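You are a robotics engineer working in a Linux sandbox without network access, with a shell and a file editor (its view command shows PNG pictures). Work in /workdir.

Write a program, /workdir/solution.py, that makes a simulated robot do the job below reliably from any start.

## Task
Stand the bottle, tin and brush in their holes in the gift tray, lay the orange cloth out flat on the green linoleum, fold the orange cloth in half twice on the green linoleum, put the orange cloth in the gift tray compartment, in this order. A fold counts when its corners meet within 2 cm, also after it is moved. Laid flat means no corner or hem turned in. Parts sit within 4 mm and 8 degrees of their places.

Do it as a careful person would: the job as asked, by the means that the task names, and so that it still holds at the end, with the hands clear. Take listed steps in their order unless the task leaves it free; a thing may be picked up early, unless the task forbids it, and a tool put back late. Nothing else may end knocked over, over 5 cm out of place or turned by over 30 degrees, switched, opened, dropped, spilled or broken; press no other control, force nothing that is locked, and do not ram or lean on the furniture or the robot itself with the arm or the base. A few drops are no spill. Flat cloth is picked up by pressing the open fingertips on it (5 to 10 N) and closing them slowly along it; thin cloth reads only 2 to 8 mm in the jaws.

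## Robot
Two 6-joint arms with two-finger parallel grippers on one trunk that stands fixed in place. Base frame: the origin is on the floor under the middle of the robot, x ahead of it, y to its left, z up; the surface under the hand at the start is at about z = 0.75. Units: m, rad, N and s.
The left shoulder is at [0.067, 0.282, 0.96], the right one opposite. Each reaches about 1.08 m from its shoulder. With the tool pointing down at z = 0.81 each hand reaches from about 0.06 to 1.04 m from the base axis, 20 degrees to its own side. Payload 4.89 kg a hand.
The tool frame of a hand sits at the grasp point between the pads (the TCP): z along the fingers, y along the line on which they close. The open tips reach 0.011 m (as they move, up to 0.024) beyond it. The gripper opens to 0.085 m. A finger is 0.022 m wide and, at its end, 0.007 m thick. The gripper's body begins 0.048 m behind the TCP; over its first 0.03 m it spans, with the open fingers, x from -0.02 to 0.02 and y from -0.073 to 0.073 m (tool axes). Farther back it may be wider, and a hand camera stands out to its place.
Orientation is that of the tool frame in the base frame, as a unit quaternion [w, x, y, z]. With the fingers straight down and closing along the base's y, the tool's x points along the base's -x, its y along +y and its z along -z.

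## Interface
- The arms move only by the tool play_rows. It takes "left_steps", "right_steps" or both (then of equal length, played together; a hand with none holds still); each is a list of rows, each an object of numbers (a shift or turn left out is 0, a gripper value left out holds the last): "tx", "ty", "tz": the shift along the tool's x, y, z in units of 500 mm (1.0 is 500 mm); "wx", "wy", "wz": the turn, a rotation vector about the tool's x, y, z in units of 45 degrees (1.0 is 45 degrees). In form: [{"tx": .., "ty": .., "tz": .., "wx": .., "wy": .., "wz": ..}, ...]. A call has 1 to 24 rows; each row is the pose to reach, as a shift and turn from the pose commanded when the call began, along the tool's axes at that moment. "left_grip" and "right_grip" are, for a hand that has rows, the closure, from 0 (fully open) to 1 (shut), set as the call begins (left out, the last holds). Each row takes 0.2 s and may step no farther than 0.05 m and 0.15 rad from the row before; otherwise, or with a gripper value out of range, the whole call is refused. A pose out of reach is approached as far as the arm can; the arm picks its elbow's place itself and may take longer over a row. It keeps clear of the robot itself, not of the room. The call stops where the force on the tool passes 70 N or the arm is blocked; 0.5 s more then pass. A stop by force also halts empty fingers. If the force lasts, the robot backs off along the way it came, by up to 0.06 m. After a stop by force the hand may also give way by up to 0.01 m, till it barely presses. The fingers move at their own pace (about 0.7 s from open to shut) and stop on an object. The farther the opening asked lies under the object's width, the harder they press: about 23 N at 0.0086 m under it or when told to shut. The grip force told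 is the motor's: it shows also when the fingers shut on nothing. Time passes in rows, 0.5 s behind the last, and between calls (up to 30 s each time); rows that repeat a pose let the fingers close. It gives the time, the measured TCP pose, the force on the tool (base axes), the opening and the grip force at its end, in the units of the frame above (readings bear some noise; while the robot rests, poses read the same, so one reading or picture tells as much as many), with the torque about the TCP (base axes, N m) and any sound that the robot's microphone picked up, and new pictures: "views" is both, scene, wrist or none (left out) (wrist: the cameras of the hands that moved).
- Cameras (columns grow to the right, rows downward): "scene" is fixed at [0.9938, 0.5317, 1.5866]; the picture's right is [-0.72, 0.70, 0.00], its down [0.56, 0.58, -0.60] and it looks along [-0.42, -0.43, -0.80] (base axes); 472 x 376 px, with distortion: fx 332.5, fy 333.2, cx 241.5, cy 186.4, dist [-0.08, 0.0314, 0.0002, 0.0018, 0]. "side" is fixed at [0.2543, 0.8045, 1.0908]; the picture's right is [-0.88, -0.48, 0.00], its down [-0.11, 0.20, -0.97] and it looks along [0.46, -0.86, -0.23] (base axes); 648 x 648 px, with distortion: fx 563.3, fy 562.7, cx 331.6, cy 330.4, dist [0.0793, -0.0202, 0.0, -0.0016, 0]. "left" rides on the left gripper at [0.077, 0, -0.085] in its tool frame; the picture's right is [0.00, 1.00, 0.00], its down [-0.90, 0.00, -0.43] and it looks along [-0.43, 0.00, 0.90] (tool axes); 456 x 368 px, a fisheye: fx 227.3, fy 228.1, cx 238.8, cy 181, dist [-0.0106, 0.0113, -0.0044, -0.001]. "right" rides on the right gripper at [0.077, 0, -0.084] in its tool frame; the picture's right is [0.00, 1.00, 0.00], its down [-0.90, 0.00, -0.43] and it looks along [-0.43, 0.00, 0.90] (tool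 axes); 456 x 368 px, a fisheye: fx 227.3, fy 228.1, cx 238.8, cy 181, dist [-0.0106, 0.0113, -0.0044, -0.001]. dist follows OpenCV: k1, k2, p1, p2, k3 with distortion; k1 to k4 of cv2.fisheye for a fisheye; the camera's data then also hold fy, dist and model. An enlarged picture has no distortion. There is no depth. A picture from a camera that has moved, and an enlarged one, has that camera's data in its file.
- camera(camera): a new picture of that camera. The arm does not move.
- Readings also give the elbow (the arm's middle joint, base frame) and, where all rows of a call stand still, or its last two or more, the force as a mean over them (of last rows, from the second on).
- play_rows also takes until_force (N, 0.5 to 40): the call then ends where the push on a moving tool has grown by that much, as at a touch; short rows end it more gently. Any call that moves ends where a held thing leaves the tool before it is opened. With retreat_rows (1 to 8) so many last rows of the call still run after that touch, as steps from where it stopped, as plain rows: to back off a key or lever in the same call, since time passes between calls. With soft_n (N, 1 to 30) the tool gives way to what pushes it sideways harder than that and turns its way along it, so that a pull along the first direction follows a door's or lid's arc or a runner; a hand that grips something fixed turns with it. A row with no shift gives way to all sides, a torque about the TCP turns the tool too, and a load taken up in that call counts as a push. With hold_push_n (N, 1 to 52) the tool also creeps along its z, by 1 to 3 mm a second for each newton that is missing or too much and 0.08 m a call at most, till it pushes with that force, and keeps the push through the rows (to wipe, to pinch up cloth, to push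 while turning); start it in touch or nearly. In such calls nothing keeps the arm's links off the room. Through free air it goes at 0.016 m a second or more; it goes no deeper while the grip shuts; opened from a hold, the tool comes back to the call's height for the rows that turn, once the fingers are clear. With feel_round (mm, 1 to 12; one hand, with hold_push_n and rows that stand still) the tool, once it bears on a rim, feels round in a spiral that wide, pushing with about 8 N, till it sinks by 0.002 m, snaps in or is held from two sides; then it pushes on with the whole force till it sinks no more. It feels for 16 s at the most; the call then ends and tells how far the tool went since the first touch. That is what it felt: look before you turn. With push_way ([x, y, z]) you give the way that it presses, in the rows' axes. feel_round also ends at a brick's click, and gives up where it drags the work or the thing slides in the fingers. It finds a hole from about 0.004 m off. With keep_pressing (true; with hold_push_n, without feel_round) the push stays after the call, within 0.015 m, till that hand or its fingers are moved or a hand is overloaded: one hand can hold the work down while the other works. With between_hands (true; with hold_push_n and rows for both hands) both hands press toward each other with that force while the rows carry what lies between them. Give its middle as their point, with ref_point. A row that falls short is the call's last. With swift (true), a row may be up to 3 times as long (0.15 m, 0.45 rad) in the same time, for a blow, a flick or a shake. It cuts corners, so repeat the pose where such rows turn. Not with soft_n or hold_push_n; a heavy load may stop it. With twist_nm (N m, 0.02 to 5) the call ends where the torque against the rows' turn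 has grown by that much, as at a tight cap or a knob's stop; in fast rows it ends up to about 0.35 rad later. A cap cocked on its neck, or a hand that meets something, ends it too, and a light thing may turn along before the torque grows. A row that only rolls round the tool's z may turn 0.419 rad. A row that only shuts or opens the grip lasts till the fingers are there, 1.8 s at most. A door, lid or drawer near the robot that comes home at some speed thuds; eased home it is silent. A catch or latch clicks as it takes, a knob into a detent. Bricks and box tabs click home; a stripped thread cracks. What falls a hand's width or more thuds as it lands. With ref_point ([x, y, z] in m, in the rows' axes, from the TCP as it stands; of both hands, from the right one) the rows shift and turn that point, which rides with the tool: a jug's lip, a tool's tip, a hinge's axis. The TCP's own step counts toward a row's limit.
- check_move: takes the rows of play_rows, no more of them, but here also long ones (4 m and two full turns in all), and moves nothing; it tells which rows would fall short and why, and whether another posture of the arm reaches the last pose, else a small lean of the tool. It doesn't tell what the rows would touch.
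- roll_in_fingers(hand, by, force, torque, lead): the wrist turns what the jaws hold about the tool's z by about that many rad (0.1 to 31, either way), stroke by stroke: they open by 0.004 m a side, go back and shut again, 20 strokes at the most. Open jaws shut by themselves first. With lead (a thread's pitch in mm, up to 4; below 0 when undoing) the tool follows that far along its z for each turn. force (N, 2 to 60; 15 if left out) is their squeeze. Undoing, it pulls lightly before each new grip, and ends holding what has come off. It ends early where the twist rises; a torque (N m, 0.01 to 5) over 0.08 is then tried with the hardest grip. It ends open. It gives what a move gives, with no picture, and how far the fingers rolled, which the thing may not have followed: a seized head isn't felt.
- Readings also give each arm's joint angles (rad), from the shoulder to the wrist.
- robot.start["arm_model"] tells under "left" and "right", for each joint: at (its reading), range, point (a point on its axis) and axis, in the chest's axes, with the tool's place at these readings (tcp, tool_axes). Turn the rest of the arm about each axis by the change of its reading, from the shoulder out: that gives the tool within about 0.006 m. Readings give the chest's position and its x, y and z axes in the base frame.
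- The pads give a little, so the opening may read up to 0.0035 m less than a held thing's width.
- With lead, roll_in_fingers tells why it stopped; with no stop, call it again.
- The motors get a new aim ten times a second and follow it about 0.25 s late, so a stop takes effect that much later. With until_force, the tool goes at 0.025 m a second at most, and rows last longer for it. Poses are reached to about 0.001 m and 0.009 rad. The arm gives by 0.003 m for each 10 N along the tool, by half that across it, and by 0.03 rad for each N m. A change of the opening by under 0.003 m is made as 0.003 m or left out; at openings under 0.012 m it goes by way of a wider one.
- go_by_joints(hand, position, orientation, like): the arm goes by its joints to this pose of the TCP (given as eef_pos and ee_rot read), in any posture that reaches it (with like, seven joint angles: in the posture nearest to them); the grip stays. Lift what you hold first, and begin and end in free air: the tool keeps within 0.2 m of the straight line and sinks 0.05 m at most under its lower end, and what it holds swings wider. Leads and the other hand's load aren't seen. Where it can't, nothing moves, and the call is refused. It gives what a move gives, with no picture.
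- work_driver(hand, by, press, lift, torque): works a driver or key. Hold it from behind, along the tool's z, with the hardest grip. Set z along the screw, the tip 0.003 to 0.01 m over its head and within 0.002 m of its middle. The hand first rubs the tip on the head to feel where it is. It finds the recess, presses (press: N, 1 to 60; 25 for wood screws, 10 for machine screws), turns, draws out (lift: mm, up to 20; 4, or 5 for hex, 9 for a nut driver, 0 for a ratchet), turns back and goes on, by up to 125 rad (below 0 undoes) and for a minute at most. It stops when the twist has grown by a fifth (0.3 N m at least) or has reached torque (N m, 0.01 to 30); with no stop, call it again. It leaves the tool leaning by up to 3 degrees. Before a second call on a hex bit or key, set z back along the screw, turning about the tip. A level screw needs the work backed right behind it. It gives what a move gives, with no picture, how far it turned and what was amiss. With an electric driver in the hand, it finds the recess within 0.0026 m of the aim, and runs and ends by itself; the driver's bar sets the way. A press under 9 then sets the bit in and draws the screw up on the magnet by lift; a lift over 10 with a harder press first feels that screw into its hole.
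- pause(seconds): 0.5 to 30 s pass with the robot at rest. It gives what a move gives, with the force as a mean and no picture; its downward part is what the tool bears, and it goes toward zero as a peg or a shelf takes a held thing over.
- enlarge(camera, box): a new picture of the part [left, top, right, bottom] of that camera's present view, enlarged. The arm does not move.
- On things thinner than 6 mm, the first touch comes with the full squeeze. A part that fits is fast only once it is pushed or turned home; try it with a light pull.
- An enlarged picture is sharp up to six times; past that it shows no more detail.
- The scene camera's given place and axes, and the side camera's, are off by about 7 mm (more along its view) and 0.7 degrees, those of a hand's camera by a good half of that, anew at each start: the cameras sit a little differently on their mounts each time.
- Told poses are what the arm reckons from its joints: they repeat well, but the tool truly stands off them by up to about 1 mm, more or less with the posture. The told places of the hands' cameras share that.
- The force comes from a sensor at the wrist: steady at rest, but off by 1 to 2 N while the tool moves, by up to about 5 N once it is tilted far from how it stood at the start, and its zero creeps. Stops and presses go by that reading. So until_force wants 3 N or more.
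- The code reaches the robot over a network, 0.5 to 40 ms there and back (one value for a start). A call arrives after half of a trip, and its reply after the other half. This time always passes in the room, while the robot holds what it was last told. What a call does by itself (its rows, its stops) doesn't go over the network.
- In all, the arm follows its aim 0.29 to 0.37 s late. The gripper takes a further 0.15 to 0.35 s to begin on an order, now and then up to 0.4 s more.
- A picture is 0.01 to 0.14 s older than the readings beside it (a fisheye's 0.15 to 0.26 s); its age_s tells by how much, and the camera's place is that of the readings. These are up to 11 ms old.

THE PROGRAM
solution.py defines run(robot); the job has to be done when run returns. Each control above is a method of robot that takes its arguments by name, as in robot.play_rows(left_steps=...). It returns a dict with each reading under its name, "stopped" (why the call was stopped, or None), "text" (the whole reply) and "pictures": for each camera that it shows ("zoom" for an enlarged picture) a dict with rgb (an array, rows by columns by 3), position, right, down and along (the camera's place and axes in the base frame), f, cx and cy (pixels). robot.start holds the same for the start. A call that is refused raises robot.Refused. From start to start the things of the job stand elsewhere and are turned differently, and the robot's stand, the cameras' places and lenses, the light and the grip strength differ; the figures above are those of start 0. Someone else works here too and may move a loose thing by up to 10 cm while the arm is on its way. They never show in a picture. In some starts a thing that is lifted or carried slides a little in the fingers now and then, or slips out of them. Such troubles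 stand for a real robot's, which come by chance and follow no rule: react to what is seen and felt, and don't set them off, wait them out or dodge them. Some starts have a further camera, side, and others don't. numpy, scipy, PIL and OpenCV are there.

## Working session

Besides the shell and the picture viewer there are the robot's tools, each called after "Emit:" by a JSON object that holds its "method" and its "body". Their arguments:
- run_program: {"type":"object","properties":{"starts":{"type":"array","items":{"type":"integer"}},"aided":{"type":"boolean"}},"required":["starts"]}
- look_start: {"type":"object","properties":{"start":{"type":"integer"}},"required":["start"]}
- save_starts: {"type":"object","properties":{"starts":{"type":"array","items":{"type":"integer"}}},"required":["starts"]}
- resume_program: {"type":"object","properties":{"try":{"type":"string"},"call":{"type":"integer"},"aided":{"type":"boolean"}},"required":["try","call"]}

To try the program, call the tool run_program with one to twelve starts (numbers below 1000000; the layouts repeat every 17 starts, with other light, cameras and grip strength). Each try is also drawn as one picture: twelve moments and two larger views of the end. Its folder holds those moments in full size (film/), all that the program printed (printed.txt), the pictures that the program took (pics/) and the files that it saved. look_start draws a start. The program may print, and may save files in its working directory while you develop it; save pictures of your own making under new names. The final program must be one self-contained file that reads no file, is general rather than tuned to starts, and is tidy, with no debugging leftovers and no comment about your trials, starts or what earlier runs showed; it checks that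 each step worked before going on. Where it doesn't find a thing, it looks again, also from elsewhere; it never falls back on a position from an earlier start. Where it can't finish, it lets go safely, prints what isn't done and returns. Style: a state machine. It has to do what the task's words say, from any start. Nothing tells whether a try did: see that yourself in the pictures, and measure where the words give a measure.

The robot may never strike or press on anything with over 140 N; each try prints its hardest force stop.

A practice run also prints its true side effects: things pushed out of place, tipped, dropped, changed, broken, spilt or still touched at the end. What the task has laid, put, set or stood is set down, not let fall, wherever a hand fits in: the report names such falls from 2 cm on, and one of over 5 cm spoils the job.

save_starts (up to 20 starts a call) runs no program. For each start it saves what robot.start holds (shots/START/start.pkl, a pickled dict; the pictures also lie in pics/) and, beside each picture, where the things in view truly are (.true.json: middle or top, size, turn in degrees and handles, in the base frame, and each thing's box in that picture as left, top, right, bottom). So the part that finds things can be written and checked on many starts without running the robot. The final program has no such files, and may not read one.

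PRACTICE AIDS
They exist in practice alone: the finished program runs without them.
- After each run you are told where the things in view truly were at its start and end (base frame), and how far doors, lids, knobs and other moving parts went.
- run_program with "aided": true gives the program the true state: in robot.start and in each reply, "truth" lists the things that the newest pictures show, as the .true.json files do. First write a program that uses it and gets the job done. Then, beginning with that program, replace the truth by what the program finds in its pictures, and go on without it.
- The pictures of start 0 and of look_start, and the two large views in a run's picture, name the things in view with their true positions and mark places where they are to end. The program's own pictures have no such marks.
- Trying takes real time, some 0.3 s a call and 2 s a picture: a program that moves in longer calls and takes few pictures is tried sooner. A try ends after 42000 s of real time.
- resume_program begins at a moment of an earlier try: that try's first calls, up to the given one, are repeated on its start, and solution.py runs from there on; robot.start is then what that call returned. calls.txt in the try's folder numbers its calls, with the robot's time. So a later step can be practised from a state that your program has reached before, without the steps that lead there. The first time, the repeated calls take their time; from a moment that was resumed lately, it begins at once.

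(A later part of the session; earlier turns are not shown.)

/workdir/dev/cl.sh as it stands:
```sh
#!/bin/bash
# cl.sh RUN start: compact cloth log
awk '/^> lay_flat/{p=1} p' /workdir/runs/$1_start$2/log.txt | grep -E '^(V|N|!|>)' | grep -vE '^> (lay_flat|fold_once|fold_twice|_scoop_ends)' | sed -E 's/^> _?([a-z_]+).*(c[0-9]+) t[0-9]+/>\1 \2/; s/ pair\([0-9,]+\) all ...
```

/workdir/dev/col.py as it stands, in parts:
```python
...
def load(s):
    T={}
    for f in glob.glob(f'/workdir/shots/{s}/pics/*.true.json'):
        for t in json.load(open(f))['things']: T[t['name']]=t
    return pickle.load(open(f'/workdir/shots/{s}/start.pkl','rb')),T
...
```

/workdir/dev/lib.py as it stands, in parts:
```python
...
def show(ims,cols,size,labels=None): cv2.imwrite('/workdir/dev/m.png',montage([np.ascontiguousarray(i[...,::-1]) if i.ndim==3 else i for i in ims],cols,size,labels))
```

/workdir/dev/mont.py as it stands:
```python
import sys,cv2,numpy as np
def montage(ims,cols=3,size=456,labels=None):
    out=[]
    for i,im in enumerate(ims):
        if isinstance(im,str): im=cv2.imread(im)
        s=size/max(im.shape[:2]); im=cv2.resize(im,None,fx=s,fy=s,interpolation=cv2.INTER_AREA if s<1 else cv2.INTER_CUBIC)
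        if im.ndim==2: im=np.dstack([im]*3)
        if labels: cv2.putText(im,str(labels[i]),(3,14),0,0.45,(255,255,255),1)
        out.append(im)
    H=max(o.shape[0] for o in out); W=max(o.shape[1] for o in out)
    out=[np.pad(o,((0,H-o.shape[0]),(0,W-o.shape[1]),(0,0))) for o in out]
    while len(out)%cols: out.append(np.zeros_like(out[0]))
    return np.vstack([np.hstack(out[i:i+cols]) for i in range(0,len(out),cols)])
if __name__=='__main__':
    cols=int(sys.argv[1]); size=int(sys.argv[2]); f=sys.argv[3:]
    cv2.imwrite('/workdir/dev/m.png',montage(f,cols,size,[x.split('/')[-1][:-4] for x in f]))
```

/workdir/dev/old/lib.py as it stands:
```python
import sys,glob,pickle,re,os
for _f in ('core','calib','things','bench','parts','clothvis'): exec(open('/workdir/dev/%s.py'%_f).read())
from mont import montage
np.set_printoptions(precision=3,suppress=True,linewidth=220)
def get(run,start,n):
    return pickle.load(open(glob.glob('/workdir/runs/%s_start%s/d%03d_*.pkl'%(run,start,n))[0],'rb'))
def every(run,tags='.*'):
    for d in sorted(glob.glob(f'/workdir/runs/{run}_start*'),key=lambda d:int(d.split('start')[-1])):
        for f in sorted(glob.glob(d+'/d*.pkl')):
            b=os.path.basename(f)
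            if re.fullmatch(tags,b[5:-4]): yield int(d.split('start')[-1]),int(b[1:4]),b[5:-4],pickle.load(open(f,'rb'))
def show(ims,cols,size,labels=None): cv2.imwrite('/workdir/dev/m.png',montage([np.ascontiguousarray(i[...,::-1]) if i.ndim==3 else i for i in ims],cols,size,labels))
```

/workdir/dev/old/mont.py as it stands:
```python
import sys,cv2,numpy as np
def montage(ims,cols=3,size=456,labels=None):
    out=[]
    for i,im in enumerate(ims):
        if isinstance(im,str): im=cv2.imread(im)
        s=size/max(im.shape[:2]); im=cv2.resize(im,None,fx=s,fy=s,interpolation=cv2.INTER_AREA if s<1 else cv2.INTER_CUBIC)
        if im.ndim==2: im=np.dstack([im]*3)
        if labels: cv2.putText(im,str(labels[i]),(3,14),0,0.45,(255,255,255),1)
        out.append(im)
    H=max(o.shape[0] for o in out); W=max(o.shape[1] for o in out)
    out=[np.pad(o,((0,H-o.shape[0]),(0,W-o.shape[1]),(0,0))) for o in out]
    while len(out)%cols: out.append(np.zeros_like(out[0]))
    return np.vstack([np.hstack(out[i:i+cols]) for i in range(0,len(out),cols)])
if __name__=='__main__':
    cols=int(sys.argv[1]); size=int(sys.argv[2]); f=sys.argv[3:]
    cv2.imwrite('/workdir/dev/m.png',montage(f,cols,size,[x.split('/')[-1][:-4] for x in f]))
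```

```bash
cd /workdir/dev; for s in 63 64 66 67 71 74; do echo "== $s"; ./cl.sh 032 $s; done
```

```text
== 63

V #38 lo0.21 top69 z(1,1,1,27) a0.190 s(82,192,73,219) c(4,35,11,1) b28  >glide c85
V #39 lo0.21 top59 z(1,1,1,2) a0.188 s(92,173,67,195) c(4,32,14,13) b26  >lay_roughly c93 N l(816,179) f2.6 (31, 2) w2.0 N r(773,13) f4.0 (50, 3) w2.5
V #41 lo0.94 top24 z(1,1,4,4) a0.909 s(270,272,270,253) c(1,2,6,6) b9  >glide c117
V #42 lo0.95 top14 z(1,1,4,2) a0.923 s(271,274,266,263) c(1,2,6,6) b9  >smooth c124
V #43 lo1.00 top6 z(1,1,3,2) a0.971 s(276,277,276,274) c(0,1,2,2) b2  >glide c138
V #44 lo0.98 top9 z(1,1,2,2) a0.953 s(273,273,272,274) c(1,2,2,2) b3  >glide c146
V #45 lo0.65 top31 z(1,1,2,1) a0.638 s(196,217,214,266) c(9,3,8,2) b22 
V #46 lo0.65 top31 z(1,1,2,1) a0.639 s(195,218,214,266) c(8,4,8,2) b22  >lay_by_hem c157 N l(638,191) f0.0 (31, 1) w2.8 r(804,2) f0.0 (31, 2) w2.8
V #48 lo0.97 top15 z(1,1,2,2) a0.953 s(265,276,271,275) c(3,1,2,12) b10  >smooth c172
V #49 lo0.96 top12 z(1,1,1,3) a0.944 s(270,273,273,274) c(2,0,2,15) b12  >lay_by_hem c186 N l(884,240) f0.0 (32, 0) w2.8 r(878,-7) f0.0 (32, 3) w2.8
V #51 lo0.94 top16 z(13,16,11,14) a0.933 s(266,276,264,276) c(2,1,10,2) b9  >smooth c201
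V #52 lo0.97 top15 z(12,15,9,13) a0.949 s(271,275,271,276) c(1,1,0,0) b3  >glide c215
V #53 lo0.96 top15 z(12,15,9,13) a0.940 s(268,274,269,274) c(2,1,1,0) b4  >glide c223
V #54 lo0.79 top28 z(12,15,7,13) a0.785 s(226,262,245,256) c(6,8,4,3) b10 
V #55 lo0.79 top28 z(12,15,7,13) a0.786 s(227,262,245,256) c(6,9,4,3) b10  >lay_by_hem c233 N l(959,198) f0.0 (34, 3) w3.1 r(793,8) f0.0 (32, 0) w2.0 ! LIMIT lay_flat #56
== 64

V #36 lo0.24 top62 z(4,1,1,13) a0.219 s(145,163,119,153) c(2,2,4,37) b49  >glide c76
V #37 lo0.26 top42 z(1,1,1,3) a0.256 s(186,167,162,148) c(5,2,14,76) b73  >lay_roughly c86 N l(765,173) f0.4 (36, 2) w1.9 N r(734,-12) f2.0 (62, 3) w2.5
V #40 lo0.91 top25 z(1,1,3,1) a0.876 s(239,271,271,252) c(8,1,5,4) b11  >glide c112
V #41 lo0.95 top15 z(1,1,2,9) a0.910 s(260,273,268,265) c(7,0,5,3) b9  >smooth c119
V #42 lo0.99 top8 z(1,1,2,8) a0.960 s(273,275,273,274) c(1,1,3,1) b3  >glide c133
V #43 lo0.98 top12 z(1,1,2,8) a0.935 s(266,273,269,274) c(4,1,3,2) b6  >glide c141
V #44 lo0.69 top31 z(1,6,2,8) a0.653 s(216,262,183,258) c(2,6,4,6) b26 
V #45 lo0.69 top31 z(1,6,2,8) a0.654 s(217,262,182,259) c(1,6,4,6) b25  >glide c152
V #46 lo0.72 top27 z(1,4,3,8) a0.689 s(269,246,221,197) c(7,2,22,15) b22  >lay_by_hem c159 N l(867,134) f0.0 (30, 3) w1.9 r(749,-83) f0.0 (36, 2) w2.8
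V #48 lo0.98 top15 z(3,1,13,1) a0.941 s(265,275,269,273) c(2,4,0,6) b4  >smooth c174
V #49 lo0.95 top14 z(3,1,12,1) a0.919 s(264,270,268,271) c(2,0,1,6) b5  >lay_by_hem c189 N l(808,248) f0.0 (32, 0) w2.8 r(810,3) f0.0 (35, 1) w3.1
V #51 lo0.93 top15 z(14,14,4,12) a0.913 s(256,275,261,274) c(1,2,2,3) b4  >smooth c204
V #52 lo0.97 top14 z(12,12,5,6) a0.944 s(268,276,267,275) c(0,0,1,1) b5  >glide c218
V #53 lo0.73 top28 z(12,10,5,6) a0.702 s(259,218,259,217) c(3,1,1,0) b28 
V #54 lo0.73 top28 z(12,10,5,6) a0.704 s(259,218,259,217) c(3,1,1,0) b28  >lay_roughly c229 N l(908,183) f1.3 (37, 1) w2.8 N r(787,0) f1.1 (37, 0) w1.9 ! the right hand fell short of its place. #54 >let_go c245 ! LIMIT lay_flat #54
== 66

V #40 lo0.27 top44 z(1,1,1,1) a0.269 s(98,205,120,227) c(3,35,18,14) b34  >glide c89
V #41 lo0.29 top37 z(1,1,1,1) a0.279 s(109,192,119,221) c(5,44,18,15) b39  >lay_roughly c97 N l(764,129) f0.4 (36, 2) w1.5 N r(777,-58) f0.9 (37, 3) w2.9
V #44 lo0.85 top29 z(1,2,22,11) a0.818 s(229,272,245,265) c(3,0,6,4) b6  >lay_by_hem c123 N l(848,177) f0.0 (34, 1) w2.5 r(828,-71) f0.0 (32, 0) w2.5
V #46 lo0.96 top15 z(14,14,1,1) a0.930 s(265,277,264,276) c(1,17,4,3) b12  >smooth c138
V #47 lo0.98 top13 z(12,11,1,1) a0.952 s(272,275,271,276) c(0,17,2,1) b12  >lay_by_hem c152 N l(888,185) f0.0 (32, 2) w2.1 r(891,-53) f0.0 (29, 3) w2.5
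V #49 lo0.93 top15 z(1,1,15,11) a0.902 s(258,275,254,276) c(18,1,1,6) b13  >smooth c167
V #50 lo0.91 top18 z(1,1,11,18) a0.883 s(253,274,252,272) c(10,0,2,0) b7  >lay_by_hem c181 N l(906,197) f0.0 (30, 1) w2.5 r(903,-51) f0.0 (36, 0) w2.9
V #52 lo0.89 top12 z(3,3,1,1) a0.857 s(246,274,246,272) c(2,16,1,1) b11  >lay_by_hem c196 N l(873,168) f0.0 (34, 2) w2.5 r(863,-69) f0.0 (30, 3) w2.5
V #54 lo0.92 top15 z(6,3,14,9) a0.894 s(256,274,253,276) c(18,3,4,4) b13  >lay_by_hem c211 N l(873,171) f0.0 (30, 1) w3.2 r(868,-78) f0.0 (34, 0) w2.9
V #56 lo0.90 top14 z(3,4,1,1) a0.862 s(247,276,245,275) c(3,17,2,3) b12  >lay_by_hem c226 N l(865,187) f0.0 (33, 2) w2.5 r(872,-50) f0.0 (31, 3) w2.5
V #58 lo0.97 top14 z(1,1,14,9) a0.940 s(271,275,263,276) c(19,3,12,5) b13  >smooth c241
V #59 lo0.96 top18 z(1,1,11,18) a0.921 s(265,274,262,271) c(11,1,11,1) b8  >glide c255 ! LIMIT lay_flat #59
== 67

V #38 lo0.25 top49 z(1,1,1,1) a0.237 s(95,186,104,225) c(8,36,18,12) b36  >glide c87
V #39 lo0.26 top45 z(1,1,1,1) a0.241 s(201,138,178,114) c(4,9,12,51) b45  >lay_roughly c95 N l(752,22) f1.5 (3, 2) w0.0 ! the cloth is not in the fingers. #39 >let_go c102
V #40 lo0.26 top45 z(1,1,1,1) a0.242 s(203,134,180,109) c(4,9,10,47) b41  >lay_roughly c105 N l(753,19) f2.0 (42, 2) w2.4 N r(776,-133) f0.9 (35, 3) w2.4
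V #42 lo0.64 top36 z(3,2,1,16) a0.625 s(272,175,268,190) c(18,2,8,9) b13 hid
V #43 lo0.64 top36 z(3,2,1,16) a0.623 s(271,174,269,190) c(17,2,8,11) b14  >glide c131
V #44 lo0.63 top34 z(3,2,1,16) a0.615 s(271,170,267,189) c(18,2,9,11) b12  >lay_roughly c139 N l(879,26) f1.0 (36, 1) w2.4 N r(845,-128) f0.9 (35, 0) w1.7
V #47 lo0.76 top19 z(7,2,1,1) a0.712 s(268,256,229,236) c(11,10,9,63) b55 hid
V #48 lo0.76 top19 z(7,2,1,1) a0.731 s(267,276,231,236) c(10,11,4,63) b56  >lay_by_hem c167 N l(748,162) f0.0 (30, 2) w2.9 r(799,-84) f0.0 (29, 3) w2.4
V #50 lo0.97 top12 z(1,1,12,11) a0.948 s(272,278,270,271) c(19,7,18,1) b13  >smooth c182
V #51 lo1.00 top16 z(1,1,7,16) a0.969 s(275,277,275,276) c(4,3,17,1) b12  >lay_by_hem c196 N l(847,51) f0.0 (27, 1) w2.4 r(831,-186) f0.0 (31, 0) w2.4
V #53 lo0.98 top18 z(17,18,1,1) a0.956 s(273,277,271,273) c(0,5,3,19) b13  >smooth c211
V #54 lo0.99 top18 z(6,18,1,1) a0.962 s(274,275,273,275) c(1,4,2,3) b3  >glide c225
V #55 lo0.98 top18 z(6,18,1,1) a0.952 s(275,274,271,272) c(1,4,2,3) b3  >glide c233
V #56 lo0.63 top29 z(6,17,2,1) a0.608 s(196,241,241,214) c(23,17,4,0) b22 
V #57 lo0.63 top29 z(6,17,2,1) a0.608 s(197,240,241,213) c(23,17,4,1) b22  >lay_by_hem c244 N l(762,157) f0.0 (33, 3) w2.9 r(873,-43) f0.0 (32, 0) w1.9
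V #59 lo0.95 top18 z(15,1,7,18) a0.938 s(267,272,272,270) c(0,4,1,9) b7  >smooth c259 ! LIMIT lay_flat #59
== 71

V #41 lo0.22 top62 z(1,1,1,1) a0.252 s(95,191,114,212) c(8,31,19,12) b30  >glide c98
V #42 lo0.26 top47 z(1,1,1,1) a0.271 s(105,181,123,208) c(9,29,16,16) b29  >lay_roughly c106 N l(707,237) f0.6 (35, 2) w1.6 N r(718,64) f1.4 (37, 3) w2.0
V #45 lo0.93 top11 z(2,6,1,-19) a0.859 s(231,272,265,262) c(4,1,4,3) b9 hid
V #46 lo0.93 top11 z(2,6,1,-19) a0.868 s(233,272,268,262) c(3,0,3,4) b8  >glide c134
V #47 lo0.97 top14 z(2,5,7,14) a0.941 s(270,274,272,271) c(19,0,4,4) b14  >smooth c141
V #48 lo1.00 top14 z(2,5,4,14) a0.967 s(275,275,275,277) c(5,1,0,1) b4  >glide c155
V #49 lo0.99 top14 z(2,5,4,14) a0.953 s(271,274,276,274) c(5,1,1,1) b4  >glide c163
V #50 lo0.72 top29 z(2,4,4,14) a0.696 s(210,268,201,266) c(4,6,3,5) b23 
V #51 lo0.72 top29 z(2,4,4,14) a0.696 s(210,268,201,267) c(4,6,3,5) b23  >lay_by_hem c174 N l(581,237) f0.0 (32, 1) w2.0 r(755,59) f0.0 (32, 2) w2.0
V #53 lo1.00 top16 z(1,6,10,16) a0.949 s(270,275,271,271) c(3,3,1,0) b4  >glide c189
V #54 lo0.64 top32 z(1,6,5,15) a0.617 s(202,191,238,241) c(18,0,11,0) b21 
V #55 lo0.64 top32 z(1,6,5,15) a0.617 s(201,191,237,241) c(18,0,10,1) b20  >lay_by_hem c200 N l(577,233) f0.0 (33, 0) w2.3 r(751,68) f0.0 (20, 1) w2.3
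V #57 lo0.97 top16 z(1,1,11,16) a0.914 s(261,274,261,273) c(7,1,3,1) b5  >smooth c215
V #58 lo0.95 top15 z(1,1,7,15) a0.911 s(269,272,257,275) c(3,2,0,2) b7  >lay_by_hem c229 N l(822,279) f0.0 (29, 3) w2.3 r(826,33) f0.0 (33, 2) w2.3
V #60 lo0.95 top16 z(16,12,15,1) a0.945 s(268,274,268,275) c(1,1,1,6) b5  >smooth c244
V #61 lo0.97 top13 z(11,2,11,1) a0.952 s(270,273,273,276) c(1,1,0,4) b3  >glide c258
V #62 lo0.64 top30 z(11,1,11,1) a0.617 s(196,241,218,224) c(1,10,3,3) b22  ! LIMIT lay_flat #62
== 74

V #44 lo0.22 top65 z(1,1,1,15) a0.210 s(220,68,235,71) c(22,9,11,1) b40  >glide c99
V #45 lo0.23 top53 z(1,1,1,10) a0.226 s(180,86,228,97) c(25,14,10,4) b40  >lay_roughly c107 N l(781,213) f0.9 (36, 2) w1.6 N r(707,40) f2.7 (37, 3) w2.4
V #48 lo0.98 top8 z(1,2,2,-15) a0.955 s(264,274,279,269) c(9,1,5,6) b7 hid
V #49 lo0.98 top8 z(1,2,2,-15) a0.947 s(265,273,274,273) c(13,1,5,4) b9  >glide c135
V #50 lo0.98 top11 z(1,2,2,1) a0.954 s(270,275,272,273) c(5,1,4,3) b4  >glide c143
V #51 lo0.98 top10 z(1,2,2,1) a0.958 s(274,272,271,276) c(5,1,5,3) b5  >glide c151
V #52 lo0.66 top33 z(1,2,3,1) a0.646 s(213,226,201,269) c(7,2,2,7) b25 
V #53 lo0.66 top33 z(1,2,3,1) a0.647 s(212,227,202,269) c(7,2,2,8) b25  >lay_by_hem c162 N l(592,249) f0.0 (31, 1) w2.4 r(749,57) f0.0 (32, 2) w2.4
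V #55 lo0.95 top21 z(1,21,8,1) a0.947 s(269,275,266,274) c(1,6,1,4) b5  >smooth c177
V #56 lo0.97 top14 z(1,14,8,1) a0.961 s(271,275,273,277) c(2,2,1,7) b6  >glide c191
V #57 lo0.88 top26 z(1,12,8,1) a0.864 s(252,264,254,275) c(2,2,5,3) b10  >lay_by_hem c198 N l(819,295) f0.0 (34, 0) w2.4 r(819,58) f0.0 (31, 3) w2.4
V #59 lo0.96 top17 z(14,1,7,17) a0.960 s(273,278,271,276) c(10,2,8,3) b8  >smooth c213
V #60 lo0.97 top14 z(12,1,3,14) a0.958 s(275,274,275,273) c(2,2,8,2) b6  >glide c227
V #61 lo0.95 top14 z(12,1,3,14) a0.940 s(272,272,268,273) c(1,1,5,1) b4  >glide c234
V #62 lo0.69 top36 z(9,1,3,14) a0.673 s(215,195,255,265) c(10,38,16,2) b34 
V #63 lo0.69 top36 z(9,1,3,14) a0.672 s(214,195,255,265) c(11,38,16,1) b34  >lay_by_hem c244 ! there is no room to pinch the cloth. #63 >let_go c244 ! LIMIT lay_flat #63
```

```bash
cd /workdir/dev; export PYTHONPATH=$PYTHONPATH:/workdir/dev:/workdir; cat lib.py; cat > t48.py <<'E'
import sys,glob,pickle
from lib import *
run,st=sys.argv[1:3]; ims=[];lab=[]
for n in sys.argv[3:]:
    f=glob.glob('/workdir/runs/%s_start%s/d%03d_*.pkl'%(run,st,int(n)))[0]; d=pickle.load(open(f,'rb'))
    ims.append(d['pic']['rgb']); lab.append(f.split('/')[-1][:-4])
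show(ims,3,520,lab)
E
python3 t48.py 032 66 44 46 47 49 50 52 54 56 58
```

```text
import sys,glob,pickle,re,os
for _f in ('core','calib','things','bench','parts','clothvis','cloth','lay','fold','job'): exec(open('/workdir/dev/%s.py'%_f).read())
from mont import montage
np.set_printoptions(precision=3,suppress=True,linewidth=220)
def get(run,start,n):
    return pickle.load(open(glob.glob('/workdir/runs/%s_start%s/d%03d_*.pkl'%(run,start,n))[0],'rb'))
def every(run,tags='.*'):
    for d in sorted(glob.glob(f'/workdir/runs/{run}_start*'),key=lambda d:int(d.split('start')[-1])):
        for f in sorted(glob.glob(d+'/d*.pkl')):
            b=os.path.basename(f)
            if re.fullmatch(tags,b[5:-4]): yield int(d.split('start')[-1]),int(b[1:4]),b[5:-4],pickle.load(open(f,'rb'))
def show(ims,cols,size,labels=None): cv2.imwrite('/workdir/dev/m.png',montage([np.ascontiguousarray(i[...,::-1]) if i.ndim==3 else i for i in ims],cols,size,labels))
```

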